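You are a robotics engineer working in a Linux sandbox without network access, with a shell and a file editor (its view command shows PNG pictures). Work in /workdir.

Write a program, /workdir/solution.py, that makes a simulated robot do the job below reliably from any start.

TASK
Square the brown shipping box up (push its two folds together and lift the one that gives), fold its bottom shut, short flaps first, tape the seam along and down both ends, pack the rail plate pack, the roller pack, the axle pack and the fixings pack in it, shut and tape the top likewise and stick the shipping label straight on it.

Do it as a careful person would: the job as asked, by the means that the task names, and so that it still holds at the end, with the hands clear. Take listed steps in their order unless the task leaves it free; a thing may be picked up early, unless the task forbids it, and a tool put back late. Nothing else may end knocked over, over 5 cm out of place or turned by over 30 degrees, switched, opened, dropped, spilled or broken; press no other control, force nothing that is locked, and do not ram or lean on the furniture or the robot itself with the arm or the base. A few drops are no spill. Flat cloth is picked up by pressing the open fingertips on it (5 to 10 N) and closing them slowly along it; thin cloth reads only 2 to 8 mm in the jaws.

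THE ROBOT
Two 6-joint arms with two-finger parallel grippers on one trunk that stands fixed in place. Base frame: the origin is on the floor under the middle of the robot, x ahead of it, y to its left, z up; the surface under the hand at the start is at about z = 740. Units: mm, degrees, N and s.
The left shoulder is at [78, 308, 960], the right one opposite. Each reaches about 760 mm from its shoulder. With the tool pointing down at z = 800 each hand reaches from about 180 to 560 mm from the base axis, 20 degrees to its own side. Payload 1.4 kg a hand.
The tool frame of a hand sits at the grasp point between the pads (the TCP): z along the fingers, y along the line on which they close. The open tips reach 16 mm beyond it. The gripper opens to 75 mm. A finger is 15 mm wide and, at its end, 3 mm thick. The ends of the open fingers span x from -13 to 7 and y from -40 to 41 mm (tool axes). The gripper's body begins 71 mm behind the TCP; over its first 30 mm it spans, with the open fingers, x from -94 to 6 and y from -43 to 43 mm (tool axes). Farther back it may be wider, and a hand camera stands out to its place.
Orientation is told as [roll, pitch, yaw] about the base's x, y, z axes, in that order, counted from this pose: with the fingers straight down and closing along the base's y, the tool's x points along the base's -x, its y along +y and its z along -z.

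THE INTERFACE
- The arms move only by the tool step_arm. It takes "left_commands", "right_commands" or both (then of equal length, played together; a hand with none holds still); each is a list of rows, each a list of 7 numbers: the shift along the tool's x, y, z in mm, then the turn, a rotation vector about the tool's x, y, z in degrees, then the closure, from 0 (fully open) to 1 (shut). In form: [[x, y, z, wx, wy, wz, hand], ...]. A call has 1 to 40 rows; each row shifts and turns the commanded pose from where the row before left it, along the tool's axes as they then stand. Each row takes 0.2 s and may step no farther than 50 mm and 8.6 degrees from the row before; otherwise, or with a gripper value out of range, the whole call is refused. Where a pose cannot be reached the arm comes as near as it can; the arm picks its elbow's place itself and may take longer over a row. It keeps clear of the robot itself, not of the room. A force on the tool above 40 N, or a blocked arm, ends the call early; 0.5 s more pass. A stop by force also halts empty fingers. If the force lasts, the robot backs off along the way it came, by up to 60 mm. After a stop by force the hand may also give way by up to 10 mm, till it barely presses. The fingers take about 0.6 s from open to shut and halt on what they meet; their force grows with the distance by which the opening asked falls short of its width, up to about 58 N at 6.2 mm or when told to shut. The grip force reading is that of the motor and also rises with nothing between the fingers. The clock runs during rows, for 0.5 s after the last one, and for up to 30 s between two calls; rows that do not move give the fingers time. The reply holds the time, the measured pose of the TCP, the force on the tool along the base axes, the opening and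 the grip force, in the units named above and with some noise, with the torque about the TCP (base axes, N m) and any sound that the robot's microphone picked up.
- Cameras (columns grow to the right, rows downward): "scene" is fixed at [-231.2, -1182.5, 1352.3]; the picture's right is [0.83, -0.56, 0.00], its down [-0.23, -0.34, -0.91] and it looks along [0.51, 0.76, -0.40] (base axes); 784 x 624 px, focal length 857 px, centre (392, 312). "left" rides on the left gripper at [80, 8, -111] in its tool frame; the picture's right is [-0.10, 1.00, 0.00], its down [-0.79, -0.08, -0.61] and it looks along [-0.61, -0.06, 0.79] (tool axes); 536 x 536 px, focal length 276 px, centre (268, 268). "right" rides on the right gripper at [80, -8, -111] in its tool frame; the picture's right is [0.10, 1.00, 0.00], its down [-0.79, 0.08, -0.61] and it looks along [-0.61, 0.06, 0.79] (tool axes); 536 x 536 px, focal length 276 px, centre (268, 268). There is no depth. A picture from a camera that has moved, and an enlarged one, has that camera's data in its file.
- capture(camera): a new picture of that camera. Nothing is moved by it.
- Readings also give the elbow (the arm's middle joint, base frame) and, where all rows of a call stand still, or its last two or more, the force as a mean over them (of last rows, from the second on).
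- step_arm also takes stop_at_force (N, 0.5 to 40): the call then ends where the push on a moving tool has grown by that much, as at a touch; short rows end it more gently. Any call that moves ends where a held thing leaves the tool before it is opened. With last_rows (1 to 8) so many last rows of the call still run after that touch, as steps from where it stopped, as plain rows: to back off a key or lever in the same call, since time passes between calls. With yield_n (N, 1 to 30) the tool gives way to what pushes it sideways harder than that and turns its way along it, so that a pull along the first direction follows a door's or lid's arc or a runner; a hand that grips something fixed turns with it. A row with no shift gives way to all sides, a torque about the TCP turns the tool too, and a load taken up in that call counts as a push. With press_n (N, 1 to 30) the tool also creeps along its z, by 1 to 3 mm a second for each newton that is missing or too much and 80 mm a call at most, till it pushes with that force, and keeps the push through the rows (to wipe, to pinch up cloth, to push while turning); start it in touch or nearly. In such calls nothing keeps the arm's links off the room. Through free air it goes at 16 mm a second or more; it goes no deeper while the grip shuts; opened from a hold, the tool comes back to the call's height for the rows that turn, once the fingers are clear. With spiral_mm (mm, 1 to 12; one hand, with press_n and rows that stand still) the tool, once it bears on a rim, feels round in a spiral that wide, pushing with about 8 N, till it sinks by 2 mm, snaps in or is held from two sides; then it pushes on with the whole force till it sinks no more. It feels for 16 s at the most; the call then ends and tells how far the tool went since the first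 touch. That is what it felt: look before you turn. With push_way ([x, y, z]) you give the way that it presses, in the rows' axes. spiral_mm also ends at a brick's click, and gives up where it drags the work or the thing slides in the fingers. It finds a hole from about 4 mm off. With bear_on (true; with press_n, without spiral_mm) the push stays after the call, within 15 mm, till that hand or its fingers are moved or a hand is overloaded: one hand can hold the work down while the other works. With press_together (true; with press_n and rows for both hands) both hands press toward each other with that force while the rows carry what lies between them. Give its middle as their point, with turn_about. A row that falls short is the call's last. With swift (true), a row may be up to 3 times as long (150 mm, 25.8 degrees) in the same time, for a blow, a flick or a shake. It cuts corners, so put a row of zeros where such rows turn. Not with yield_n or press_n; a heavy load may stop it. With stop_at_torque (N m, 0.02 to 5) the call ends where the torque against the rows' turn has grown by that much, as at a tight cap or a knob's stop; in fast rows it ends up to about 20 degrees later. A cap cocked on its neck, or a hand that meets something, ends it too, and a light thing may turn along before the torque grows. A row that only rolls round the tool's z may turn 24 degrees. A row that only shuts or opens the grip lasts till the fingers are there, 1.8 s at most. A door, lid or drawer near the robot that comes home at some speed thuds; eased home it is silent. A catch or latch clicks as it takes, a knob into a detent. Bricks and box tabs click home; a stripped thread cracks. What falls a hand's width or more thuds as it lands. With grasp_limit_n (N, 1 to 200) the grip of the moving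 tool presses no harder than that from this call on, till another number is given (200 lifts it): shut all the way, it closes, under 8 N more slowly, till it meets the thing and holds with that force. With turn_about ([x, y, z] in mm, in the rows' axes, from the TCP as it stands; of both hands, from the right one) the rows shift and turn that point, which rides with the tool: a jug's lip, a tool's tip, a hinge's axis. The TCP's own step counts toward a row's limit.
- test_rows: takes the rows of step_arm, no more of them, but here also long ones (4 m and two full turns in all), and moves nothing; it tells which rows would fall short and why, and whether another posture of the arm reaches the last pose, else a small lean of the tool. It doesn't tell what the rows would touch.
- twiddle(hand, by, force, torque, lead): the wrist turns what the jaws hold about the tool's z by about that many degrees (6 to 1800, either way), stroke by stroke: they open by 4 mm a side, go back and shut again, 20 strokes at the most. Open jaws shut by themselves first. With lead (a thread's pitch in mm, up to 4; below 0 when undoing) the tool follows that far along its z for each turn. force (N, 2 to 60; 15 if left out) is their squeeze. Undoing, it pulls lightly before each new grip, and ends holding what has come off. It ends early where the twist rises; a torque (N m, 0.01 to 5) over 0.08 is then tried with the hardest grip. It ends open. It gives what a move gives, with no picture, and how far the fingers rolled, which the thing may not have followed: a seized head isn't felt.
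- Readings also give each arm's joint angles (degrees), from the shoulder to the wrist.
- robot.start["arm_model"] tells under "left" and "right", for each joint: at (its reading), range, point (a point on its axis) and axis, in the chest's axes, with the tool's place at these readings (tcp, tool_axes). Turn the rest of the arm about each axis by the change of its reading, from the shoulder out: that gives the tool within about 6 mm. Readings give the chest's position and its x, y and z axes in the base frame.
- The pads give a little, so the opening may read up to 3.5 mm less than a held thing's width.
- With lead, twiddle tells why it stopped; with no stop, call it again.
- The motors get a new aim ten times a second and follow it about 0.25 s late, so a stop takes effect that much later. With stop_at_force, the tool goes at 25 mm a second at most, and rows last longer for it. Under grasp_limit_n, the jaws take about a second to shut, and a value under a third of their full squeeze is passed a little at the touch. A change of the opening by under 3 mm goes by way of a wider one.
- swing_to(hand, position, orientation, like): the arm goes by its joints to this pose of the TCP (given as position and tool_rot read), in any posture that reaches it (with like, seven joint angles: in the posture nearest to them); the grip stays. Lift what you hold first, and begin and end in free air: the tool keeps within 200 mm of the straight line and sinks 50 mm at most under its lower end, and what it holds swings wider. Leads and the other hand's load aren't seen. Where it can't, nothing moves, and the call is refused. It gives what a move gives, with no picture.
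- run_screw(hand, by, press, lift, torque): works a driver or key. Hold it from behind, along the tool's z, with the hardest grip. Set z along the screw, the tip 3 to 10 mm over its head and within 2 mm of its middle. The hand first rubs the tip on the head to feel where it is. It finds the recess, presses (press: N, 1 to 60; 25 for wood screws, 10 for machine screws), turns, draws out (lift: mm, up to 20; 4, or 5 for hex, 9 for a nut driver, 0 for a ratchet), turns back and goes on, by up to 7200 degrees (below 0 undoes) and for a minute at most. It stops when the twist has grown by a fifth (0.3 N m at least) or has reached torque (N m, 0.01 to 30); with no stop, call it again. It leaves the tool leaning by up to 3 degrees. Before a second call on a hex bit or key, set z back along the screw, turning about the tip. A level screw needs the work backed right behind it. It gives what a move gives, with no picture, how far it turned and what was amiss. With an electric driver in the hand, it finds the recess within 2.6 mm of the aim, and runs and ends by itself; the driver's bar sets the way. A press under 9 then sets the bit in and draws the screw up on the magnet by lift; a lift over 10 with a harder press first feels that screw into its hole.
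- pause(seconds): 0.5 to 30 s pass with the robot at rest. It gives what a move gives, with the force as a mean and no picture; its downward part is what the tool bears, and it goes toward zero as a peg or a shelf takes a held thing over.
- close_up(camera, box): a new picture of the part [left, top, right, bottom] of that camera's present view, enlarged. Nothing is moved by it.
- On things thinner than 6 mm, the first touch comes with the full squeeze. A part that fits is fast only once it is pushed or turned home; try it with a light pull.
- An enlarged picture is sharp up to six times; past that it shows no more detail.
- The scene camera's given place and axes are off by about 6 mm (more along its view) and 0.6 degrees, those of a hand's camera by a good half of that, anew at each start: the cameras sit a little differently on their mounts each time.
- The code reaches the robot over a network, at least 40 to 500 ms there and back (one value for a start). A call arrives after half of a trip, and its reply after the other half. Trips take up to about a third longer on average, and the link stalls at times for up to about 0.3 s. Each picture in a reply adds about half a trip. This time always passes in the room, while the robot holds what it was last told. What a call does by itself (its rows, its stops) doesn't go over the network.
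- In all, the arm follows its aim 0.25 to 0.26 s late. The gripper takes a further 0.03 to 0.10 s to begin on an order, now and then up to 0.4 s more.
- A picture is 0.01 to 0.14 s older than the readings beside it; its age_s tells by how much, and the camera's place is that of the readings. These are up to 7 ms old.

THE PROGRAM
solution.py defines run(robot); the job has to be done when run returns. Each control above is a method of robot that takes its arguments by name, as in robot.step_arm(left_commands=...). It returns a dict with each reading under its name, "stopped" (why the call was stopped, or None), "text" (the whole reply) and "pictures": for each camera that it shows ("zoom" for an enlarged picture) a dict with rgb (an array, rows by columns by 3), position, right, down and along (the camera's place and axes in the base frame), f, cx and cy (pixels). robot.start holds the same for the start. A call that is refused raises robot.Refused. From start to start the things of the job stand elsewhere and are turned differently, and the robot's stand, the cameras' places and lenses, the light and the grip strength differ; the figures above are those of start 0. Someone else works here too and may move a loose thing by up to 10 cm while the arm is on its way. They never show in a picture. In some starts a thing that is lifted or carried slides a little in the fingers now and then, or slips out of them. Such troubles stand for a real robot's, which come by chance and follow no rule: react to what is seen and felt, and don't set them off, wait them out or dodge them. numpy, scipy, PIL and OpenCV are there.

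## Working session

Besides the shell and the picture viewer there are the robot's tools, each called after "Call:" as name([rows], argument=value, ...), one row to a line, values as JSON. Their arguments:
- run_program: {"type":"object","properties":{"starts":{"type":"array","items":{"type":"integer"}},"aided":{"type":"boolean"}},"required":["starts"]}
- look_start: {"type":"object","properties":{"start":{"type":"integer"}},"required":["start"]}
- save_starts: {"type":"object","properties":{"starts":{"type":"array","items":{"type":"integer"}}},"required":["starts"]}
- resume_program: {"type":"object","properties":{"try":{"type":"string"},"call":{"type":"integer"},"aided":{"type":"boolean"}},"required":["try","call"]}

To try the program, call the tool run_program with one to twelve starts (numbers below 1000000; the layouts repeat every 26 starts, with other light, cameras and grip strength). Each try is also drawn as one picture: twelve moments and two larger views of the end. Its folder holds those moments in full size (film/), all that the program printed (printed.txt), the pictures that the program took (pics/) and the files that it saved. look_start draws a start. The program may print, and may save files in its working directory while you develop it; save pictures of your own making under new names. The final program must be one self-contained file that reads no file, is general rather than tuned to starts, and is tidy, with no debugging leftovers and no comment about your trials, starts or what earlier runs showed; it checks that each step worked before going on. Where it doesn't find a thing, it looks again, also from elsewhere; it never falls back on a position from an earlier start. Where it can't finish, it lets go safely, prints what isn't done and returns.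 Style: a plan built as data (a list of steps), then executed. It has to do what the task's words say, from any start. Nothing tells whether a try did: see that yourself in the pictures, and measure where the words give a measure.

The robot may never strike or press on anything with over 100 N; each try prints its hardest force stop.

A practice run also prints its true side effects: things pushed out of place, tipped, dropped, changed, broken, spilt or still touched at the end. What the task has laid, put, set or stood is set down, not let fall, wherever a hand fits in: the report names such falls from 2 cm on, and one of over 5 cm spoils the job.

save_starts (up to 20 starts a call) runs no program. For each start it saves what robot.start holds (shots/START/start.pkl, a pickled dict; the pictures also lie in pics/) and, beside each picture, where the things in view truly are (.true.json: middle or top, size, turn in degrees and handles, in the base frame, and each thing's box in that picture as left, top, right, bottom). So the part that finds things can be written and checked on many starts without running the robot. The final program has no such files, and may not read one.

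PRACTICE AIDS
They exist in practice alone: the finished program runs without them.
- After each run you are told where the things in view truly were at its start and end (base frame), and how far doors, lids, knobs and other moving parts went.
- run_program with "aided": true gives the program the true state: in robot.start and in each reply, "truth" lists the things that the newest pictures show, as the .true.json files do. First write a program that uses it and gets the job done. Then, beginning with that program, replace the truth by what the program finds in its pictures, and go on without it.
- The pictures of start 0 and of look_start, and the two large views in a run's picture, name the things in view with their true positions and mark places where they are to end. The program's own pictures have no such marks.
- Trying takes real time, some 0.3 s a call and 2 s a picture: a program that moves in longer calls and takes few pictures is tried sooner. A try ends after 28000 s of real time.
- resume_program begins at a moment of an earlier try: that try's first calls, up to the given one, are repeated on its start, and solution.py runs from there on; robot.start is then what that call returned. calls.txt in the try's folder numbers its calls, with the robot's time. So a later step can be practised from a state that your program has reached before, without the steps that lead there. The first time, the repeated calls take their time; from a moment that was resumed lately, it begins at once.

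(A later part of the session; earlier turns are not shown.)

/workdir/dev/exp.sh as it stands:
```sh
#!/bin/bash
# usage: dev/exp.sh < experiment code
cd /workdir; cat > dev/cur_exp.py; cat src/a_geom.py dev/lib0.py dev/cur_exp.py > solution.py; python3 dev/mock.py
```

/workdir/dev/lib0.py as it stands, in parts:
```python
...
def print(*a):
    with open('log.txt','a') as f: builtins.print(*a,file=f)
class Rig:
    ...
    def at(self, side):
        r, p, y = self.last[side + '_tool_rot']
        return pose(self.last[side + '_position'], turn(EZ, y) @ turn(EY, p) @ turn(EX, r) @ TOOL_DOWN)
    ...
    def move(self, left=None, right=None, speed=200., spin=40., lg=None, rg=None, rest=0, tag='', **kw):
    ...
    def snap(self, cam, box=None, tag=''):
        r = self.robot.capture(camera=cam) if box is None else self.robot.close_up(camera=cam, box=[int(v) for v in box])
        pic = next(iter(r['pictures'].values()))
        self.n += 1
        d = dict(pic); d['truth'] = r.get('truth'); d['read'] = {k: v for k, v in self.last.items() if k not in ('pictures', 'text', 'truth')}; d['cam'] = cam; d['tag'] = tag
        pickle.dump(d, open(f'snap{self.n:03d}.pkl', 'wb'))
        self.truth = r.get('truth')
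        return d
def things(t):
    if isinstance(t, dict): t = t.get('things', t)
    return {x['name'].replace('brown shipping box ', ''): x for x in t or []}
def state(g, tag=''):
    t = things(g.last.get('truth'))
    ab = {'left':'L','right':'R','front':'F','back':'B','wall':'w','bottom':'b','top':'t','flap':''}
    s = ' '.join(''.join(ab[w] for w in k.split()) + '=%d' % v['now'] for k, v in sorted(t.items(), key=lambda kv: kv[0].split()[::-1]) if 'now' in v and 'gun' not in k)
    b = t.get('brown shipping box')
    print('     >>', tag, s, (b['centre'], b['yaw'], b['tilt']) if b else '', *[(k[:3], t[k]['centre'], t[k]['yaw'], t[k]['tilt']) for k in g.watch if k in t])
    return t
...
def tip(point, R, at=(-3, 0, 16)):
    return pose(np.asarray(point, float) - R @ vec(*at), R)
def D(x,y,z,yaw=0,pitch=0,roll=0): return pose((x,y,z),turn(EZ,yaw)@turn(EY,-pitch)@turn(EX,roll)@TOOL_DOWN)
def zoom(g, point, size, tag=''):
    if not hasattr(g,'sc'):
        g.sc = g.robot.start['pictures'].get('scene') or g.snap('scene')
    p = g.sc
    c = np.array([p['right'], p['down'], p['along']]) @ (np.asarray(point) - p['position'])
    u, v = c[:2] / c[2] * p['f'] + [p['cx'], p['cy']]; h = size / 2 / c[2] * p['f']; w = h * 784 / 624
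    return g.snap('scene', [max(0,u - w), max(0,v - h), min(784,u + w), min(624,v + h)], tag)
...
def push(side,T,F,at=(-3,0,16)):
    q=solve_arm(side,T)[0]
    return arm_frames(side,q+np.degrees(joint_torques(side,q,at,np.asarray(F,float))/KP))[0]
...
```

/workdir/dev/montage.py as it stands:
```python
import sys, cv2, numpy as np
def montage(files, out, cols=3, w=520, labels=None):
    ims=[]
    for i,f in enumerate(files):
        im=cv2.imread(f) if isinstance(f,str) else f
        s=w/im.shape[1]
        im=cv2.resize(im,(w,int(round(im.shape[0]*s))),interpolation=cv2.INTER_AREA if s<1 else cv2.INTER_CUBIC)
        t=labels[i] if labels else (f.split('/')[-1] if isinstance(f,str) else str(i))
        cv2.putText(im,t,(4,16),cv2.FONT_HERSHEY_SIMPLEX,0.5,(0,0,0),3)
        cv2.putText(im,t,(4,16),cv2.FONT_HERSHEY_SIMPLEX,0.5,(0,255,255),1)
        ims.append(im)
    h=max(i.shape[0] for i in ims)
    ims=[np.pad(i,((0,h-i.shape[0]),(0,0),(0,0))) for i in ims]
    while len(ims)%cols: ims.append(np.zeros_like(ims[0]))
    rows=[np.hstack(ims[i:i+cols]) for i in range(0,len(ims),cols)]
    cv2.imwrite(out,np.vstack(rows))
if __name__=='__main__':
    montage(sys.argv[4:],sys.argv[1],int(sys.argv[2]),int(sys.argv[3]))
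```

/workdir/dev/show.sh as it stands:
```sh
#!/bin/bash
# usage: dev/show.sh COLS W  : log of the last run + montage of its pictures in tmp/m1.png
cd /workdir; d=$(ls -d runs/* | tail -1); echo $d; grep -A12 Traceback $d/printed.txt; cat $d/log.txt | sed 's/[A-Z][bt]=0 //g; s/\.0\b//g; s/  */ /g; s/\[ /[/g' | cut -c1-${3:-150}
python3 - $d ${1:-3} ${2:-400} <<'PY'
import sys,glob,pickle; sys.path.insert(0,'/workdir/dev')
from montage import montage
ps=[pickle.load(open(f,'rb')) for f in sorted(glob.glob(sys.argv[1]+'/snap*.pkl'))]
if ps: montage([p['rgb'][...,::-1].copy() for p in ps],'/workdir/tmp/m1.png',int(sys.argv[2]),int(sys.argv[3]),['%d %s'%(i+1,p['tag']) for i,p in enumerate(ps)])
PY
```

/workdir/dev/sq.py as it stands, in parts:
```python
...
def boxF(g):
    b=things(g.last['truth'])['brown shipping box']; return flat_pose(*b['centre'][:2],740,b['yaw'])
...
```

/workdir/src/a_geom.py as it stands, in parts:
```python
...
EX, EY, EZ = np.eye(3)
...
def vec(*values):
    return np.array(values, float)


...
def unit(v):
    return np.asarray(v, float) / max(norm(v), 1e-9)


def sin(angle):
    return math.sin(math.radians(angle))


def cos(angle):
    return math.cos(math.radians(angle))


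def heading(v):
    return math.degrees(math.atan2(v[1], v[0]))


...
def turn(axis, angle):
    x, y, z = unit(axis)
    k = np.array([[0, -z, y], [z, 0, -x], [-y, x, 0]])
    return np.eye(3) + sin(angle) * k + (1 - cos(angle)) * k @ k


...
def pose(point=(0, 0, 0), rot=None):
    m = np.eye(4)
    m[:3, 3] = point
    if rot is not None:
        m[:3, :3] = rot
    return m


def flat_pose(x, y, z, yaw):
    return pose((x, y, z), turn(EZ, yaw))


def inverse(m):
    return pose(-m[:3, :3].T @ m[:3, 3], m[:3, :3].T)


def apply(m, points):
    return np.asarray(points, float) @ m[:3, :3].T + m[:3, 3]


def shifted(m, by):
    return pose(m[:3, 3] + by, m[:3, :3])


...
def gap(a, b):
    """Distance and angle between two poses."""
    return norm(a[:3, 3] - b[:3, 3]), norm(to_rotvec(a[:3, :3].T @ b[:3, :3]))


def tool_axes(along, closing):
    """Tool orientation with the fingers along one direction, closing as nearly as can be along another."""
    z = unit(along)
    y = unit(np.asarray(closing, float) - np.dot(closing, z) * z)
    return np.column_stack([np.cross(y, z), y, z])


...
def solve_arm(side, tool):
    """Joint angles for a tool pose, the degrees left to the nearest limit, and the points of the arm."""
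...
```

```bash
cd /workdir && grep -h -i "gun" runs/005*/printed.txt runs/005*/log.txt 2>/dev/null | head -5 | cut -c1-400; python3 - <<'E'
import pickle,glob
for f in sorted(glob.glob('/workdir/runs/*_start10/snap*.pkl')):
    d=pickle.load(open(f,'rb'))
    for t in d['truth'] or []:
        if 'gun' in t['name'] or 'tape' in t['name']: print(f,t)
E
```

```text
{'name': 'red tape gun', 'centre': [419.0, -541.0, 769.0], 'size': [307.0, 125.0, 58.0], 'yaw': 10.0, 'tilt': 0, 'foot_top_z': [740.0, 798.0], 'handles': [[330.0, -574.0, 769.0]]}
{'name': 'red tape gun', 'centre': [419.0, -541.0, 769.0], 'size': [307.0, 125.0, 58.0], 'yaw': 10.0, 'tilt': 0, 'foot_top_z': [740.0, 798.0], 'handles': [[330.0, -574.0, 769.0]]}
/workdir/runs/005_start10/snap001.pkl {'name': 'red tape gun', 'centre': [419.0, -541.0, 769.0], 'size': [307.0, 125.0, 58.0], 'yaw': 10.0, 'tilt': 0, 'foot_top_z': [740.0, 798.0], 'handles': [[330.0, -574.0, 769.0]]}
/workdir/runs/005_start10/snap002.pkl {'name': 'red tape gun', 'centre': [419.0, -541.0, 769.0], 'size': [307.0, 125.0, 58.0], 'yaw': 10.0, 'tilt': 0, 'foot_top_z': [740.0, 798.0], 'handles': [[330.0, -574.0, 769.0]]}
/workdir/runs/005_start10/snap003.pkl {'name': 'red tape gun', 'centre': [419.0, -541.0, 769.0], 'size': [307.0, 125.0, 58.0], 'yaw': 10.0, 'tilt': 0, 'foot_top_z': [740.0, 798.0], 'handles': [[330.0, -574.0, 769.0]]}
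/workdir/runs/005_start10/snap004.pkl {'name': 'red tape gun', 'centre': [419.0, -541.0, 769.0], 'size': [307.0, 125.0, 58.0], 'yaw': 10.0, 'tilt': 0, 'foot_top_z': [740.0, 798.0], 'handles': [[330.0, -574.0, 769.0]]}
/workdir/runs/005_start10/snap005.pkl {'name': 'red tape gun', 'centre': [419.0, -541.0, 769.0], 'size': [307.0, 125.0, 58.0], 'yaw': 10.0, 'tilt': 0, 'foot_top_z': [740.0, 798.0], 'handles': [[330.0, -574.0, 769.0]]}
/workdir/runs/005_start10/snap006.pkl {'name': 'red tape gun', 'centre': [419.0, -541.0, 769.0], 'size': [307.0, 125.0, 58.0], 'yaw': 10.0, 'tilt': 0, 'foot_top_z': [740.0, 798.0], 'handles': [[330.0, -574.0, 769.0]]}
/workdir/runs/005_start10/snap007.pkl {'name': 'red tape gun', 'centre': [419.0, -541.0, 769.0], 'size': [307.0, 125.0, 58.0], 'yaw': 10.0, 'tilt': 0, 'foot_top_z': [740.0, 798.0], 'handles': [[330.0, -574.0, 769.0]]}
/workdir/runs/010_start10/snap001.pkl {'name': 'red tape gun', 'centre': [419.0, -541.0, 769.0], 'size': [307.0, 125.0, 58.0], 'yaw': 10.0, 'tilt': 0, 'foot_top_z': [740.0, 798.0], 'handles': [[330.0, -574.0, 769.0]]}
/workdir/runs/010_start10/snap002.pkl {'name': 'red tape gun', 'centre': [419.0, -541.0, 769.0], 'size': [307.0, 125.0, 58.0], 'yaw': 10.0, 'tilt': 0, 'foot_top_z': [740.0, 798.0], 'handles': [[330.0, -574.0, 769.0]]}
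```

```bash
cd /workdir && cat > dev/gun.py <<'E'
def gunG(t):
    R=turn(EZ,t['yaw']); return pose(vec(*t['centre'])-R@vec(-139,52,0),R)
def gunpose(p,m,th):
    m=unit(m); x=-EZ*cos(th)+m*sin(th); y=-m*cos(th)-EZ*sin(th)
    return pose(p,np.column_stack([x,y,np.cross(x,y)]))
def news(g,tag=''):
    for k,t in things(g.last.get('truth')).items():
        if 'tape' in k: print('   **',tag,{a:b for a,b in t.items() if a not in('box','size','foot_top_z')})
E
( cat dev/sq.py dev/gun.py; cat <<'E'
def run(robot):
    g=Rig(robot); F=boxF(g); Q=F[:3,:3]; P=lambda u,v,z: apply(F,(u,v,z))
    G=gunG({'centre':[419,-541,769],'yaw':10})
    H=pose((-195,36,0),tool_axes((sin(30),0,-cos(30)),EY))
    T=G@H
    g.move(right=[shifted(T,(0,0,150)),shifted(T,(-15,0,60))],rg=0,left=[D(*P(-60,0,120)),D(*P(-60,0,5))],tag='pre')
    g.snap('right',tag='pre')
    g.move(right=T,speed=80,tag='at'); g.move(rg=1,rest=3,tag='shut'); g.snap('right',tag='shut'); news(g)
    g.move(right=shifted(T,(0,0,120)),speed=100,rest=3,tag='lift'); g.snap('right',tag='lift'); news(g); g.snap('scene')
    m=-Q[:,1]
    W=lambda v,z,th: gunpose(P(200,v,14+12+z),m,th)@H
    g.move(right=W(110,80,-20),rest=3,tag='up'); g.snap('right',tag='up'); g.snap('scene'); news(g)
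    for z in (30,10,0,-10,-20):
        g.move(right=W(110,z,-20),speed=50,rest=2,tag='z%d'%z)
    news(g); zoom(g,P(200,40,80),350,'touch')
    for v in (90,60,30,0):
        g.move(right=W(v,-20,-20),speed=50,rest=2,tag='v%d'%v)
    news(g); zoom(g,P(200,40,80),350,'rolled'); g.snap('right',tag='rolled')
    for th in (0,20,35,45,55):
        g.move(right=W(0,-15,th),speed=80,rest=2,tag='th%d'%th)
    news(g); zoom(g,P(200,40,80),350,'tilted')
    g.move(right=W(-10,40,55),speed=50,rest=2,tag='off'); zoom(g,P(200,40,80),350,'off')
    g.move(right=W(-30,100,30),speed=50,rest=2,tag='off2'); zoom(g,P(200,40,80),350,'off2'); news(g)
E
) | dev/exp.sh
```

```text
  !! unreachable pre left 12 16 -11.418309000514228 [-35.2  74.6  14.4  91.    0.  -35.2]
  !! unreachable up right 9 18 -0.64446669375873 [-29.1  41.8  59.1  88.6  41.8  19.5]
  !! unreachable th20 right 4 7 -9.623916003181293 [-19.1  63.6  51.8  97.6  55.9  74.6]
  !! unreachable th35 right 3 6 -34.801090310594745 [-18.2  87.6  14.4 122.8  54.7  78.3]
  !! unreachable th45 right 2 5 -38.869711603106964 [-17.8  91.6  14.4 126.9  54.1  80.6]
  !! unreachable th55 right 2 5 -47.70568279232339 [-17.5  95.8  14.4 130.9  53.6  82.8]
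  !! unreachable off right 5 8 -48.1495631520055 [-17.6  90.6  14.4 136.1  53.5  82.7]
  !! unreachable off2 right 0 17 -47.872155736007784 [-17.7  89.6  14.4 135.9  53.6  82.3]
```

```bash
cd /workdir && sed -e 's/m=-Q\[:,1\]/m=-Q[:,0]/; s/gunpose(P(200,v,14+12+z)/gunpose(P(v+140,40,14+12+z)/; s/D(\*P(-60,0,120)),D(\*P(-60,0,5))/D(*P(-80,-40,120),0,15),D(*P(-80,-40,5),0,15)/' dev/cur_exp.py > tmp/e.py && dev/exp.sh < tmp/e.py
```

```text
  !! unreachable up right 21 26 -58.802922052775074 [  12.7  -18.2  142.7    0.4  -31.2 -176.8]
  !! unreachable z30 right 0 7 -56.83660958161201 [ 12.9 -17.9 144.4  -3.7 -29.6 174.8]
  !! unreachable z10 right 0 4 -56.83660958161201 [ 12.9 -10.2 152.1 -19.2 -29.6 174.8]
  !! unreachable z0 right 0 3 -56.83660958161201 [ 12.9  -5.7 154.6 -26.2 -29.6 174.8]
  !! unreachable z-10 right 0 3 -56.83660958161201 [ 12.9  -3.2 155.7 -29.8 -29.6 174.8]
  !! unreachable z-20 right 0 3 -56.83660958161201 [ 12.9  -0.4 156.7 -33.5 -29.6 174.8]
  !! unreachable v90 right 2 5 -59.65543055883654 [ 17.3   1.2 154.5 -31.5 -33.3 177.7]
  !! unreachable v60 right 1 6 -61.77777324426464 [ 20.3   2.5 152.6 -29.7 -35.8 179.8]
  !! unreachable v30 right 0 5 -58.68650827636384 [  25.     5.   149.   -26.5  -39.6 -176.7]
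  !! unreachable v0 right 0 6 -54.82715748814309 [  29.7    8.1  144.5  -22.5  -43.2 -172.8]
  !! unreachable th0 right 0 7 -50.8726789993506 [  30.5    8.4  143.5  -21.6  -41.9 -168.9]
  !! unreachable th20 right 0 7 -45.5694626507109 [  15.1   -0.1  155.8  -33.8  -19.6 -163.6]
  !! unreachable th35 right 0 6 -38.17494125076689 [  -3.7    7.3  163.7  -53.6    6.  -156.2]
  !! unreachable th45 right 0 5 -30.447805342289882 [ -16.3   24.7  164.6  -74.    23.8 -148.4]
  !! unreachable th55 right 0 5 -23.38614474012789 [ -23.1   39.8  162.1  -88.3   34.  -141.4]
  !! unreachable off right 0 8 -17.51420966945713 [ -26.3   46.5  160.1  -94.7   39.5 -135.5]
  !! unreachable off2 right 14 17 -31.692869040486357 [  -1.7  -20.2  152.2  -16.2    7.  -149.7]
```

```bash
cd /workdir && cat > tmp/s1.py <<'E'
import sys; sys.path.insert(0,'/workdir/dev')
from vis import *
exec(open('/workdir/dev/gun.py').read())
# full taping path on a box: best spare over box position / direction
def path(c,m,top):
    out=[]
    for s,z,th in [(-136,-50,15),(-136,0,15),(-120,14,0),(0,14,-30),(120,14,-55),(136,-50,-55),(136,-50,-33)]:
        out.append(gunpose(vec(*c,top+z)+s*m,m,th))
    return out
for top in (841,926):
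  for rev in (0,1):
    for phi in (0,20,40,60):
        H=pose((-190,36,0),tool_axes((sin(phi),0,-cos(phi)),-EY if rev else EY))
        res=[]
        for a in range(0,360,15):
            m=vec(cos(a),sin(a),0); best=(-99,)
            for x in (330,380,430,480):
                for y in (-300,-220,-140,-60):
                    sp=min(solve_arm('right',p@H)[1] for p in path((x,y),m,top))
                    best=max(best,(round(sp),x,y))
            if best[0]>0: res.append((a,*best))
        print(top,'rev' if rev else 'fwd',phi,res)
E
python3 tmp/s1.py
```

```text
841 fwd 0 []
841 fwd 20 []
841 fwd 40 []
841 fwd 60 []
841 rev 0 [(60, 7, 480, -300), (75, 17, 480, -300), (90, 18, 480, -220), (105, 22, 480, -140), (120, 24, 480, -60), (135, 10, 480, -60)]
841 rev 20 [(75, 15, 480, -300), (90, 22, 480, -300), (105, 31, 480, -300), (120, 32, 480, -220), (135, 32, 480, -60), (150, 27, 380, -60), (165, 13, 330, -60)]
841 rev 40 [(90, 17, 430, -300), (105, 21, 480, -220), (120, 21, 430, -140), (135, 21, 380, -60), (150, 21, 330, -60)]
841 rev 60 []
926 fwd 0 []
926 fwd 20 []
926 fwd 40 []
926 fwd 60 []
926 rev 0 [(45, 8, 430, -300), (60, 19, 480, -300), (75, 28, 480, -300), (90, 35, 480, -300), (105, 37, 480, -140), (120, 39, 480, -60), (135, 31, 480, -60), (150, 21, 430, -60), (165, 6, 330, -60)]
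926 rev 20 [(75, 13, 430, -300), (90, 22, 480, -300), (105, 31, 480, -300), (120, 30, 480, -140), (135, 31, 430, -60), (150, 24, 330, -60), (165, 6, 330, -60)]
926 rev 40 [(105, 9, 380, -300), (120, 9, 430, -140), (135, 8, 330, -140)]
926 rev 60 []
```

```bash
cd /workdir && cat > tmp/s2.py <<'E'
import sys; sys.path.insert(0,'/workdir/dev')
from vis import *
exec(open('/workdir/dev/gun.py').read())
for c,yaw in (((419,-541),10),((395,-500),-12),((543,-630),-12),((543,-630),20),((480,-560),0)):
    G=gunG({'centre':[*c,769],'yaw':yaw})
    print(c,yaw,[(phi,round(solve_arm('right',G@pose((-190,36,0),tool_axes((sin(phi),0,-cos(phi)),-EY)))[0][5])) for phi in (-20,0,20,30,40,50)])
F=flat_pose(447,-71,740,-100)
for phi in (0,15,30):
    H=pose((-200,36,0),tool_axes((sin(phi),0,-cos(phi)),EY)); res=[]
    for a in range(0,360,15):
        for u in (0,100,200):
          for v in (-60,0,60):
            m=vec(cos(a),sin(a),0); p=apply(F,(u,v,16))
            sp=min(solve_arm('right',gunpose(p+s*m+z*EZ,m,th)@H)[1] for s,z,th in ((-50,80,-20),(-50,0,-20),(50,0,-20),(50,0,20),(50,0,55),(50,50,55)))
            res.append((round(sp),a,u,v))
    print(phi,sorted(res)[::-1][:8])
E
python3 tmp/s2.py
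```

```text
(419, -541) 10 [(-20, 133), (0, 124), (20, 119), (30, 117), (40, 116), (50, 117)]
(395, -500) -12 [(-20, 158), (0, 153), (20, 149), (30, 148), (40, 149), (50, 151)]
(543, -630) -12 [(-20, 156), (0, 152), (20, 150), (30, 151), (40, 152), (50, 155)]
(543, -630) 20 [(-20, 123), (0, 117), (20, 113), (30, 112), (40, 112), (50, 113)]
(480, -560) 0 [(-20, 146), (0, 140), (20, 136), (30, 136), (40, 137), (50, 140)]
0 [(-33, 30, 200, -60), (-37, 165, 200, -60), (-41, 15, 200, -60), (-42, 180, 0, 60), (-42, 180, 0, 0), (-42, 180, 0, -60), (-42, 165, 100, 60), (-42, 165, 100, 0)]
15 [(7, 45, 100, 0), (6, 60, 0, -60), (3, 150, 200, -60), (3, 30, 200, 0), (-1, 150, 200, 0), (-1, 30, 200, 60), (-3, 165, 100, 0), (-4, 60, 0, 0)]
30 [(-1, 60, 0, 0), (-2, 60, 0, -60), (-2, 45, 100, 60), (-2, 45, 100, 0), (-2, 30, 200, 0), (-3, 60, 0, 60), (-4, 30, 200, 60), (-6, 45, 100, -60)]
```

```bash
cd /workdir
( cat dev/sq.py dev/gun.py; cat <<'E'
def run(robot):
    g=Rig(robot); F=boxF(g); Q=F[:3,:3]; P=lambda u,v,z: apply(F,(u,v,z))
    G=gunG({'centre':[419,-541,769],'yaw':10})
    H=pose((-200,36,0),tool_axes((sin(30),0,-cos(30)),EY))
    T=G@H
    g.move(right=[shifted(T,(0,0,150)),shifted(T,(-15,0,60))],rg=0,left=[D(*P(-80,-40,120),0,15),D(*P(-80,-40,0),0,15)],tag='pre')
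    g.move(right=T,speed=80); g.move(rg=1,rest=3,tag='shut'); g.snap('right',tag='shut'); news(g)
    G2=G@pose((-104,60,0),turn(EZ,30))@pose((104,-60,0))
    g.move(right=G2@H,speed=100); g.move(rg=0,rest=2); g.move(right=shifted(G2@H,(0,0,120))); g.snap('right',tag='turned'); news(g)
    G=gunG(things(g.truth)['red tape gun'])
    H=pose((-185,36,0),tool_axes((sin(20),0,-cos(20)),-EY)); T=G@H
    g.move(right=[D(*(T[:3,3]+(0,0,130)),-50),shifted(T,(0,0,120)),T],tag='rev')
    g.move(rg=1,rest=3,tag='shut'); g.snap('right',tag='shut'); news(g)
    g.move(right=shifted(T,(0,0,120)),speed=100,rest=3,tag='lift'); news(g); g.snap('scene'); print(g.last['right_wrist_torque'])
    m=-Q[:,0]
    W=lambda u,z,th: gunpose(P(u,30,14+12+z),m,th)@H
    g.move(right=[shifted(T,(0,50,240)),W(260,80,-20)],rest=3,tag='up'); g.snap('right',tag='up'); g.snap('scene'); news(g)
    for z in (20,0,-10,-20):
        g.move(right=W(260,z,-20),speed=50,rest=2,tag='z%d'%z)
    news(g); zoom(g,P(200,30,80),350,'touch')
    for u in (240,210,180,150):
        g.move(right=W(u,-20,-20),speed=50,rest=2,tag='u%d'%u)
    news(g); zoom(g,P(200,30,80),350,'rolled')
    for th in (0,20,35,45,55):
        g.move(right=W(150,-15,th),speed=80,rest=2,tag='th%d'%th)
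    news(g); zoom(g,P(200,30,80),350,'tilted')
    g.move(right=W(140,40,55),speed=50,rest=2,tag='off'); zoom(g,P(200,30,80),350,'off')
    g.move(right=W(120,100,30),speed=50,rest=2,tag='off2'); zoom(g,P(200,30,80),350,'off2'); news(g)
E
) | dev/exp.sh
```

```text
Traceback (most recent call last):
  File "/workdir/dev/mock.py", line 30, in <module>
    S.run(Mock(int(os.environ.get('S',10))))
    ~~~~~^^^^^^^^^^^^^^^^^^^^^^^^^^^^^^^^^^^
  File "/workdir/solution.py", line 315, in run
    G=gunG(things(g.truth)['red tape gun'])
           ~~~~~~~~~~~~~~~^^^^^^^^^^^^^^^^
KeyError: 'red tape gun'
```

```bash
cd /workdir && sed -e "s/G=gunG(things(g.truth)\['red tape gun'\])/t=things(g.truth); G=gunG(t['red tape gun']) if 'red tape gun' in t else G2/" dev/cur_exp.py > tmp/e.py && dev/exp.sh < tmp/e.py
```

```text
  !! unreachable rev right 13 27 -5.9353270716698745 [-43.9  66.2  21.8  93.9   3.1  20.9]
  !! unreachable th55 right 2 5 -3.910679151077332 [-35.5  42.4 154.6 -91.9  41.1  46.6]
  !! unreachable off right 0 8 -1.667769772932104 [-35.2  39.2 155.5 -89.7  40.8  46.7]
```

```bash
cd /workdir && sed -e "s/D(\*(T\[:3,3\]+(0,0,130)),-50)/D(*(T[:3,3]+(-50,40,130)),-50)/; s/gunpose(P(u,30,14/gunpose(P(u,70,14/" dev/cur_exp.py > tmp/e.py && dev/exp.sh < tmp/e.py
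```

```text
reach ok
```

Call:
run_program(starts=[10], aided=true)

```text
start 10: the program ran to its end; ended at 56 s after 36 calls; force stops 0; side effects: order left is still touched; order gun is still touched; picture: runs/014_start10/film.png
truly, at the start (base frame, mm): brown shipping box middle [447.0, -71.0, 742.0], turned -100.0 degrees; rail plate pack middle [502.0, 234.0, 754.0], turned -9.0 degrees; brown shipping box inside top [403.0, -63.0, 828.0], turned -100.0 degrees; roller pack middle [292.0, 145.0, 755.0], turned 153.0 degrees; axle pack middle [253.0, 15.0, 751.0], turned -91.0 degrees; fixings pack middle [340.0, 296.0, 757.0], turned -12.0 degrees; shipping label middle [570.0, 120.0, 815.0], turned -90.0 degrees; brown shipping box front bottom flap middle [355.0, -55.0, 742.0], turned to 0.0 degrees (shut 90.0, open 0.0); brown shipping box left bottom flap middle [365.0, -21.0, 749.0], turned to 0.0 degrees (shut 90.0, open 0.0); brown shipping box back bottom flap middle [327.0, -223.0, 752.0], turned to 0.0 degrees (shut 90.0, open 0.0); brown shipping box left wall middle [453.0, -36.0, 749.0], turned to 2.0 degrees (shut 90.0, open 0.0); brown shipping box back wall middle [419.0, -238.0, 752.0], turned to 178.0 degrees (shut 90.0, open 0.0); brown shipping box right bottom flap middle [324.0, -258.0, 745.0], turned to -0.0 degrees (shut 90.0, open 0.0); brown shipping box right wall middle [413.0, -273.0, 745.0], turned to 2.0 degrees (shut 90.0, open 0.0); brown shipping box left top flap middle [542.0, -51.0, 749.0], turned to 0.0 degrees (shut 90.0, open 0.0); brown shipping box front top flap middle [540.0, -86.0, 742.0], turned to 0.0 degrees (shut 90.0, open 0.0)
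truly, at the end (base frame, mm): brown shipping box middle [448.0, -72.0, 742.0], turned -101.0 degrees; rail plate pack middle [502.0, 234.0, 754.0], turned -9.0 degrees; brown shipping box inside top [404.0, -64.0, 828.0], turned -101.0 degrees; roller pack middle [292.0, 145.0, 755.0], turned 153.0 degrees; axle pack middle [253.0, 15.0, 751.0], turned -91.0 degrees; fixings pack middle [340.0, 296.0, 757.0], turned -12.0 degrees; shipping label middle [570.0, 120.0, 815.0], turned -90.0 degrees; brown shipping box left wall middle [454.0, -38.0, 749.0], turned to 2.0 degrees (shut 90.0, open 0.0); brown shipping box left bottom flap middle [366.0, -21.0, 749.0], turned to -0.1 degrees (shut 90.0, open 0.0); red tape gun middle [445.0, -315.0, 928.0], turned 104.0 degrees; brown shipping box front bottom flap middle [355.0, -55.0, 742.0], turned to 0.3 degrees (shut 90.0, open 0.0); brown shipping box left top flap middle [543.0, -55.0, 749.0], turned to 0.0 degrees (shut 90.0, open 0.0); brown shipping box front top flap middle [540.0, -90.0, 742.0], turned to 0.1 degrees (shut 90.0, open 0.0); label feeder middle [596.0, 120.0, 777.0], turned -90.0 degrees; brown shipping box right top flap middle [497.0, -291.0, 745.0], turned to -0.1 degrees (shut 90.0, open 0.0); brown shipping box back top flap middle [508.0, -257.0, 751.0], turned to 0.5 degrees (shut 90.0, open 0.0)
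truly, parts that move: brown shipping box front bottom flap turns from 90 (shut) to 0 (open) degrees: 0 at the start, 0 to 0.3 on the way, 0.3 at the end; brown shipping box left bottom flap turns from 90 (shut) to 0 (open) degrees: 0 at the start, -0.1 to 0 on the way, -0.1 at the end; brown shipping box back bottom flap turns from 90 (shut) to 0 (open) degrees: 0 at the start, 0 to 0 on the way, 0 at the end; brown shipping box left wall turns from 90 (shut) to 0 (open) degrees: 2 at the start, 2 to 2 on the way, 2 at the end; brown shipping box back wall turns from 90 (shut) to 0 (open) degrees: 178 at the start, 178 to 178 on the way, 178 at the end; brown shipping box right bottom flap turns from 90 (shut) to 0 (open) degrees: -0 at the start, -0 to -0 on the way, -0 at the end; brown shipping box right wall turns from 90 (shut) to 0 (open) degrees: 2 at the start, 2 to 2 on the way, 2 at the end; brown shipping box left top flap turns from 90 (shut) to 0 (open) degrees: 0 at the start, 0 to 0 on the way, 0 at the end
```

```bash
cd /workdir && dev/show.sh 4 400 220
```

```text
runs/014_start10
4 pre l at 424,12,764 err 3,-3,24 F -2,2,11 w75
4 pre r at 347,-568,831 err 0,0,2 F 1,-2,0 w75
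7 shut r at 361,-569,771 err -1,-1,2 F -1,0,1 w22
 ** {'name': 'red tape gun', 'centre': [419, -541, 769], 'yaw': 10, 'tilt': 0, 'handles': [[330, -574, 769]]}
 ** {'name': 'red tape gun', 'centre': [433, -548, 769], 'yaw': 40, 'tilt': 0, 'handles': [[373, -622, 769]]}
17 rev r at 406,-590,772 err -2,0,3 F -1,1,1 w74
19 shut r at 408,-591,772 err 0,-1,3 F 1,0,1 w22
 ** {'name': 'red tape gun', 'centre': [432, -545, 769], 'yaw': 40, 'tilt': 0, 'handles': [[371, -618, 769]]}
21 lift r at 401,-590,870 err -7,0,-19 F 1,-1,-4 w22
 ** {'name': 'red tape gun', 'centre': [424, -546, 865], 'yaw': 41, 'tilt': 3, 'handles': [[364, -620, 869]]}
[-0.21, 0.14, 0.01]
27 up r at 466,-309,1004 err -10,1,-28 F 0,0,-5 w22
 ** {'name': 'red tape gun', 'centre': [448, -340, 970], 'yaw': -116, 'tilt': 84, 'handles': [[466, -293, 1050]]}
30 z20 r at 466,-309,951 err -10,1,-21 F -1,0,-3 w22
31 z0 r at 475,-308,951 err -1,2,-2 F 0,0,0 w22
32 z-10 r at 479,-309,951 err 3,2,8 F 0,-1,2 w22
34 z-20 r at 482,-310,951 err 6,1,18 F 0,-1,3 w22
 ** {'name': 'red tape gun', 'centre': [472, -340, 916], 'yaw': -92, 'tilt': 93, 'handles': [[477, -293, 998]]}
35 u240 r at 486,-296,950 err 6,-5,18 F 0,-1,2 w22
37 u210 r at 489,-264,950 err 5,-4,18 F 0,-1,3 w22
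38 u180 r at 494,-235,950 err 5,-4,18 F -1,-1,3 w22
40 u150 r at 499,-207,950 err 4,-5,17 F -1,-2,2 w22
 ** {'name': 'red tape gun', 'centre': [487, -238, 916], 'yaw': -95, 'tilt': 93, 'handles': [[493, -190, 997]]}
42 th0 r at 489,-266,950 err 6,1,14 F 0,0,1 w22
44 th20 r at 478,-325,925 err 5,2,13 F -1,0,1 w22
46 th35 r at 471,-362,892 err 4,2,10 F 0,1,2 w22
48 th45 r at 469,-382,883 err 6,3,27 F -2,0,8 w22
49 th55 r at 472,-405,871 err 13,-5,43 F 0,-1,14 w22
 ** {'name': 'red tape gun', 'centre': [475, -375, 834], 'yaw': 84, 'tilt': 92, 'handles': [[466, -445, 898]]}
51 off r at 461,-394,877 err -1,-3,-5 F 0,-1,-2 w22
56 off2 r at 460,-323,974 err -14,0,-34 F 0,0,-5 w22
 ** {'name': 'red tape gun', 'centre': [445, -315, 928], 'yaw': 104, 'tilt': 77, 'handles': [[460, -348, 1016]]}
```

View /workdir/tmp/m1.png

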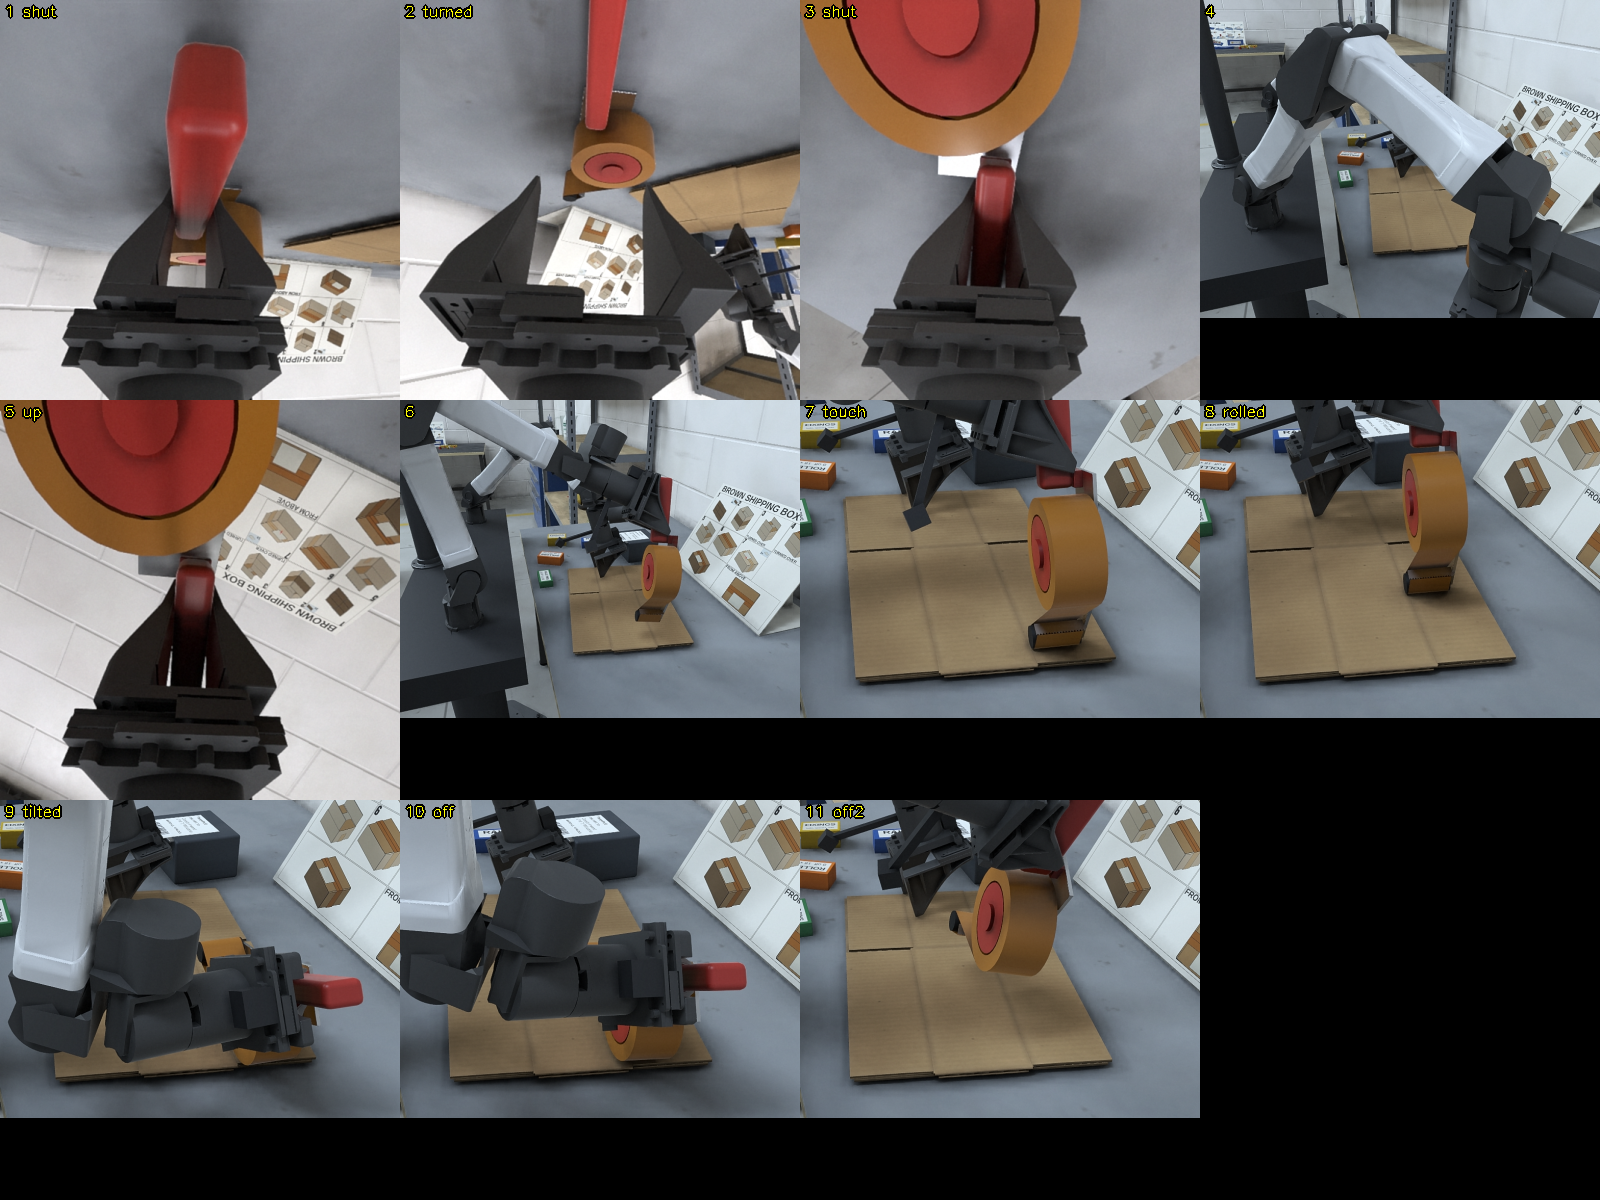

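```bash
cd /workdir && sed -n 14,22p runs/014_start10/calls.txt | cut -c1-100; cp runs/014_start10/last.pkl tmp/last.pkl; ( cat dev/sq.py dev/gun.py; cat <<'E'
def run(robot):
    g=Rig(robot); F=flat_pose(448,-72,740,-101); Q=F[:3,:3]; P=lambda u,v,z: apply(F,(u,v,z))
    H=pose((-185,36,0),tool_axes((sin(20),0,-cos(20)),-EY))
    m=-Q[:,0]
    F0=flat_pose(447,-71,740,-100)
    g.aim['right']=gunpose(apply(F0,(120,70,126)),-F0[:3,0],30)@H
    W=lambda u,v,z,th,f: push('right',gunpose(P(u,v,14+12+z),m,th)@H,(0,0,-f),at=inverse(H)[:3,3])
    for th,f,v,a,b in ((-20,14,90,270,170),(-50,8,30,270,190),(10,8,-20,270,170),(-10,8,60,170,270)):
        g.move(right=[W(a,v,50,th,-4),W(a,v,0,th,0)]); g.move(right=W(a,v,0,th,f),speed=80,rest=4,tag='press')
        g.move(right=[W(u,v,0,th,f) for u in np.linspace(a,b,4)[1:]],speed=50,tag='rolled'); zoom(g,P(200,30,80),350,'th%d f%d'%(th,f))
        g.move(right=[W(b,v,0,th,0),W(b,v,50,th,-4)],tag='up')
    news(g); zoom(g,P(200,30,80),350,'end')
E
) | FROM=tmp/last.pkl; true
```

```text
14 27.4 s step_arm
15 27.5 s capture
16 27.5 s capture
17 29.7 s step_arm
18 31.2 s step_arm
19 32.3 s step_arm
20 33.5 s step_arm
21 33.5 s close_up
22 35.1 s step_arm
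```

```bash
cd /workdir && ( cat dev/sq.py dev/gun.py; cat <<'E'
def run(robot):
    g=Rig(robot); F=flat_pose(448,-72,740,-101); Q=F[:3,:3]; P=lambda u,v,z: apply(F,(u,v,z))
    H=pose((-185,36,0),tool_axes((sin(20),0,-cos(20)),-EY))
    m=-Q[:,0]
    F0=flat_pose(447,-71,740,-100)
    g.aim['right']=gunpose(apply(F0,(120,70,126)),-F0[:3,0],30)@H
    W=lambda u,v,z,th,f: push('right',gunpose(P(u,v,14+12+z),m,th)@H,(0,0,-f),at=inverse(H)[:3,3])
    for th,f,v,a,b in ((-20,14,90,270,170),(-50,8,30,270,190),(10,8,20,270,170),(-10,8,60,170,270)):
        g.move(right=[W(a,v,50,th,-4),W(a,v,0,th,0)]); g.move(right=W(a,v,0,th,f),speed=80,rest=4,tag='press')
        g.move(right=[W(u,v,0,th,f) for u in np.linspace(a,b,4)[1:]],speed=50,tag='rolled'); zoom(g,P(200,30,80),350,'th%d f%d'%(th,f))
        g.move(right=[W(b,v,0,th,0),W(b,v,50,th,-4)],tag='up')
    news(g); zoom(g,P(200,30,80),350,'end')
E
) | FROM=/workdir/tmp/last.pkl dev/exp.sh
```

```text
reach ok
```

Call:
resume_program(try="014_start10", call=36, aided=true)

```text
start 10: the program ran to its end; ended at 91 s after 22 calls; force stops 0; side effects: order left is still touched; order gun is still touched; picture: runs/015_start10/film.png
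truly, at the start (base frame, mm): brown shipping box middle [447.0, -71.0, 742.0], turned -100.0 degrees; rail plate pack middle [502.0, 234.0, 754.0], turned -9.0 degrees; brown shipping box inside top [403.0, -63.0, 828.0], turned -100.0 degrees; roller pack middle [292.0, 145.0, 755.0], turned 153.0 degrees; axle pack middle [253.0, 15.0, 751.0], turned -91.0 degrees; fixings pack middle [340.0, 296.0, 757.0], turned -12.0 degrees; shipping label middle [570.0, 120.0, 815.0], turned -90.0 degrees; brown shipping box front bottom flap middle [355.0, -55.0, 742.0], turned to 0.0 degrees (shut 90.0, open 0.0); brown shipping box left bottom flap middle [365.0, -21.0, 749.0], turned to 0.0 degrees (shut 90.0, open 0.0); brown shipping box back bottom flap middle [327.0, -223.0, 752.0], turned to 0.0 degrees (shut 90.0, open 0.0); brown shipping box left wall middle [453.0, -36.0, 749.0], turned to 2.0 degrees (shut 90.0, open 0.0); brown shipping box back wall middle [419.0, -238.0, 752.0], turned to 178.0 degrees (shut 90.0, open 0.0); brown shipping box right bottom flap middle [324.0, -258.0, 745.0], turned to -0.0 degrees (shut 90.0, open 0.0); brown shipping box right wall middle [413.0, -273.0, 745.0], turned to 2.0 degrees (shut 90.0, open 0.0); brown shipping box left top flap middle [542.0, -51.0, 749.0], turned to 0.0 degrees (shut 90.0, open 0.0); brown shipping box front top flap middle [540.0, -86.0, 742.0], turned to 0.0 degrees (shut 90.0, open 0.0)
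truly, at the end (base frame, mm): brown shipping box middle [449.0, -73.0, 742.0], turned -101.0 degrees; rail plate pack middle [502.0, 234.0, 754.0], turned -9.0 degrees; brown shipping box inside top [405.0, -64.0, 828.0], turned -101.0 degrees; roller pack middle [292.0, 145.0, 755.0], turned 153.0 degrees; axle pack middle [253.0, 15.0, 751.0], turned -91.0 degrees; fixings pack middle [340.0, 296.0, 757.0], turned -12.0 degrees; shipping label middle [570.0, 120.0, 815.0], turned -90.0 degrees; brown shipping box left wall middle [456.0, -38.0, 749.0], turned to 2.0 degrees (shut 90.0, open 0.0); brown shipping box left bottom flap middle [368.0, -21.0, 749.0], turned to -0.1 degrees (shut 90.0, open 0.0); red tape gun middle [433.0, -390.0, 967.0], turned -147.0 degrees; brown shipping box front bottom flap middle [357.0, -54.0, 742.0], turned to 0.3 degrees (shut 90.0, open 0.0); brown shipping box left top flap middle [544.0, -56.0, 749.0], turned to 0.0 degrees (shut 90.0, open 0.0); brown shipping box front top flap middle [541.0, -91.0, 742.0], turned to 0.1 degrees (shut 90.0, open 0.0); label feeder middle [596.0, 120.0, 777.0], turned -90.0 degrees; brown shipping box back wall middle [415.0, -239.0, 752.0], turned to 178.0 degrees (shut 90.0, open 0.0); brown shipping box back bottom flap middle [323.0, -221.0, 752.0], turned to 0.0 degrees (shut 90.0, open 0.0)
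truly, parts that move: brown shipping box front bottom flap turns from 90 (shut) to 0 (open) degrees: 0 at the start, 0 to 0.3 on the way, 0.3 at the end; brown shipping box left bottom flap turns from 90 (shut) to 0 (open) degrees: 0 at the start, -0.1 to 0 on the way, -0.1 at the end; brown shipping box back bottom flap turns from 90 (shut) to 0 (open) degrees: 0 at the start, 0 to 0 on the way, 0 at the end; brown shipping box left wall turns from 90 (shut) to 0 (open) degrees: 2 at the start, 2 to 2 on the way, 2 at the end; brown shipping box back wall turns from 90 (shut) to 0 (open) degrees: 178 at the start, 178 to 178 on the way, 178 at the end; brown shipping box right bottom flap turns from 90 (shut) to 0 (open) degrees: -0 at the start, -0 to -0 on the way, -0 at the end; brown shipping box right wall turns from 90 (shut) to 0 (open) degrees: 2 at the start, 2 to 2 on the way, 2 at the end; brown shipping box left top flap turns from 90 (shut) to 0 (open) degrees: 0 at the start, 0 to 0 on the way, 0 at the end
```

```bash
cd /workdir && dev/show.sh 3 400 220
```

```text
runs/015_start10
61 press r at 486,-323,943 err 58,-1,87 F -1,0,14 w22
64 rolled r at 492,-248,932 err 31,-14,66 F 0,-2,13 w22
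66 up r at 510,-230,1005 err -8,-3,-25 F 0,-1,-6 w22
70 press r at 447,-224,904 err 1,-6,17 F -1,0,6 w22
 TEXT ['right hand out of reach, approached as far as the arm can: row 8 (row 8: the arm would meet the other arm; short by 10 mm and 0 degrees)']
72 rolled r at 453,-175,894 err -12,-40,9 F 0,-1,4 w22
73 up r at 459,-171,962 err -3,-17,-15 F 1,0,-6 w22
76 r at 394,-424,940 err -9,-17,-1 F 0,0,2 w22
78 press r at 393,-425,938 err 22,-25,50 F 0,0,8 w22
80 rolled r at 414,-338,940 err 34,-23,61 F -1,-2,9 w22
82 up r at 419,-327,999 err -17,-21,-30 F 0,0,-5 w22
84 r at 466,-275,950 err -8,-21,-4 F 0,1,0 w22
86 press r at 465,-274,949 err 23,-14,49 F 1,0,7 w22
89 rolled r at 446,-368,949 err 29,-19,56 F 2,1,7 w22
91 up r at 452,-369,1007 err -15,-16,-32 F 0,0,-5 w22
 ** {'name': 'red tape gun', 'centre': [433, -390, 967], 'yaw': -147, 'tilt': 81, 'handles': [[454, -362, 1056]]}
```

View /workdir/tmp/m1.png

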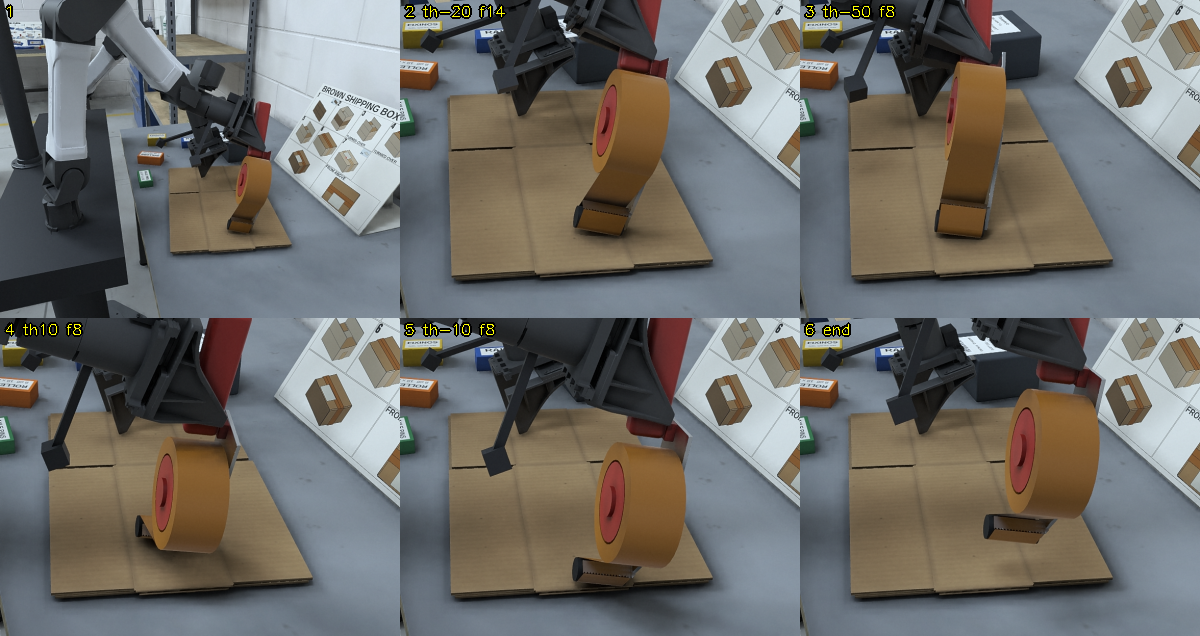

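```bash
cd /workdir
cat > dev/sq.py <<'E'
def wall(g):
    t=things(g.last['truth']); return t['left wall']['now'] if 'left wall' in t else t['right wall']['now'] if 'right wall' in t else 180-t['back wall']['now']
def boxF(g):
    b=things(g.last['truth'])['brown shipping box']; return flat_pose(*b['centre'][:2],740,b['yaw'])
def drag(g):
    F=boxF(g); G=flat_pose(425,-122,740,-97)
    if gap(F,G)[0]<22: return
    a=apply(F,(85,0,15)); b=apply(G,(85,0,15)); y0=heading(F[:3,0])+90; y1=-7
    g.move(right=[D(*a[:2],820,y0),D(*a,y0)],rg=0); g.move(right=[D(*b,y1),D(*b[:2],820,y1)],speed=60)
def square(g,plan=(10,25,45,70,90,105,60,115,70),verbose=True):
    drag(g)
    F=boxF(g); Q=F[:3,:3]
    P=lambda u,v,z: apply(F,(u,v,z))
    RL=lambda t: Q@tool_axes((sin(t),0.2,-cos(t)),(-1,0,0))
    RR=Q@tool_axes((0,0.15,-1),(-1,0,0))
    g.move(left=tip(P(-150,0,70),RL(30)),right=tip(P(312,0,70),RR),lg=1,rg=1)
    g.move(left=tip(P(-150,0,-12),RL(30)),right=tip(P(312,0,-12),RR),speed=60)
    zl=apply(g.at('left'),(-3,0,16))[2]-740; zr=apply(g.at('right'),(-3,0,16))[2]-740
    g.move(left=tip(P(-132,0,zl+1),RL(30)),right=tip(P(312,0,zr+1),RR),speed=60)
    s=lambda a: np.interp(a,[25,60],[0,70])
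    def L(a,f): return push('left',tip(P(-128+s(a),0,zl),RL(np.interp(a,[30,60],[30,56]))),Q@(f,0,-np.interp(a,[20,50],[8,3])))
    def R(a,f): return push('right',tip(P(126+s(a)+170*cos(a),0,zr+170*sin(a)-np.interp(a,[20,70],[0,18])),RR),Q@(-f,0,0))
    for f in (0,6,16): g.move(left=L(0,f),right=R(0,f),speed=60)
    ff=lambda a: np.interp(a,[0,15,30,50,70],[16,16,12,7,4]); a0=0
    for a1 in plan:
        A=np.linspace(a0,a1,int(abs(a1-a0)/5)+2)[1:]; a0=a1
        g.move(left=[L(a,ff(a)) for a in A],right=[R(a,ff(a)) for a in A],speed=80,tag='a%d'%a1 if verbose else ''); state(g)
        if verbose: g.snap('scene')
    g.move(left=[shifted(g.aim['left'],Q@(-30,0,10)),shifted(g.aim['left'],Q@(-60,0,120))],right=shifted(g.aim['right'],Q@(40,0,30)))
    return F
E
( cat dev/sq.py dev/gun.py; cat <<'E'
def run(robot):
    g=Rig(robot); square(g); state(g)
E
) | dev/exp.sh
```

```text
reach ok
```

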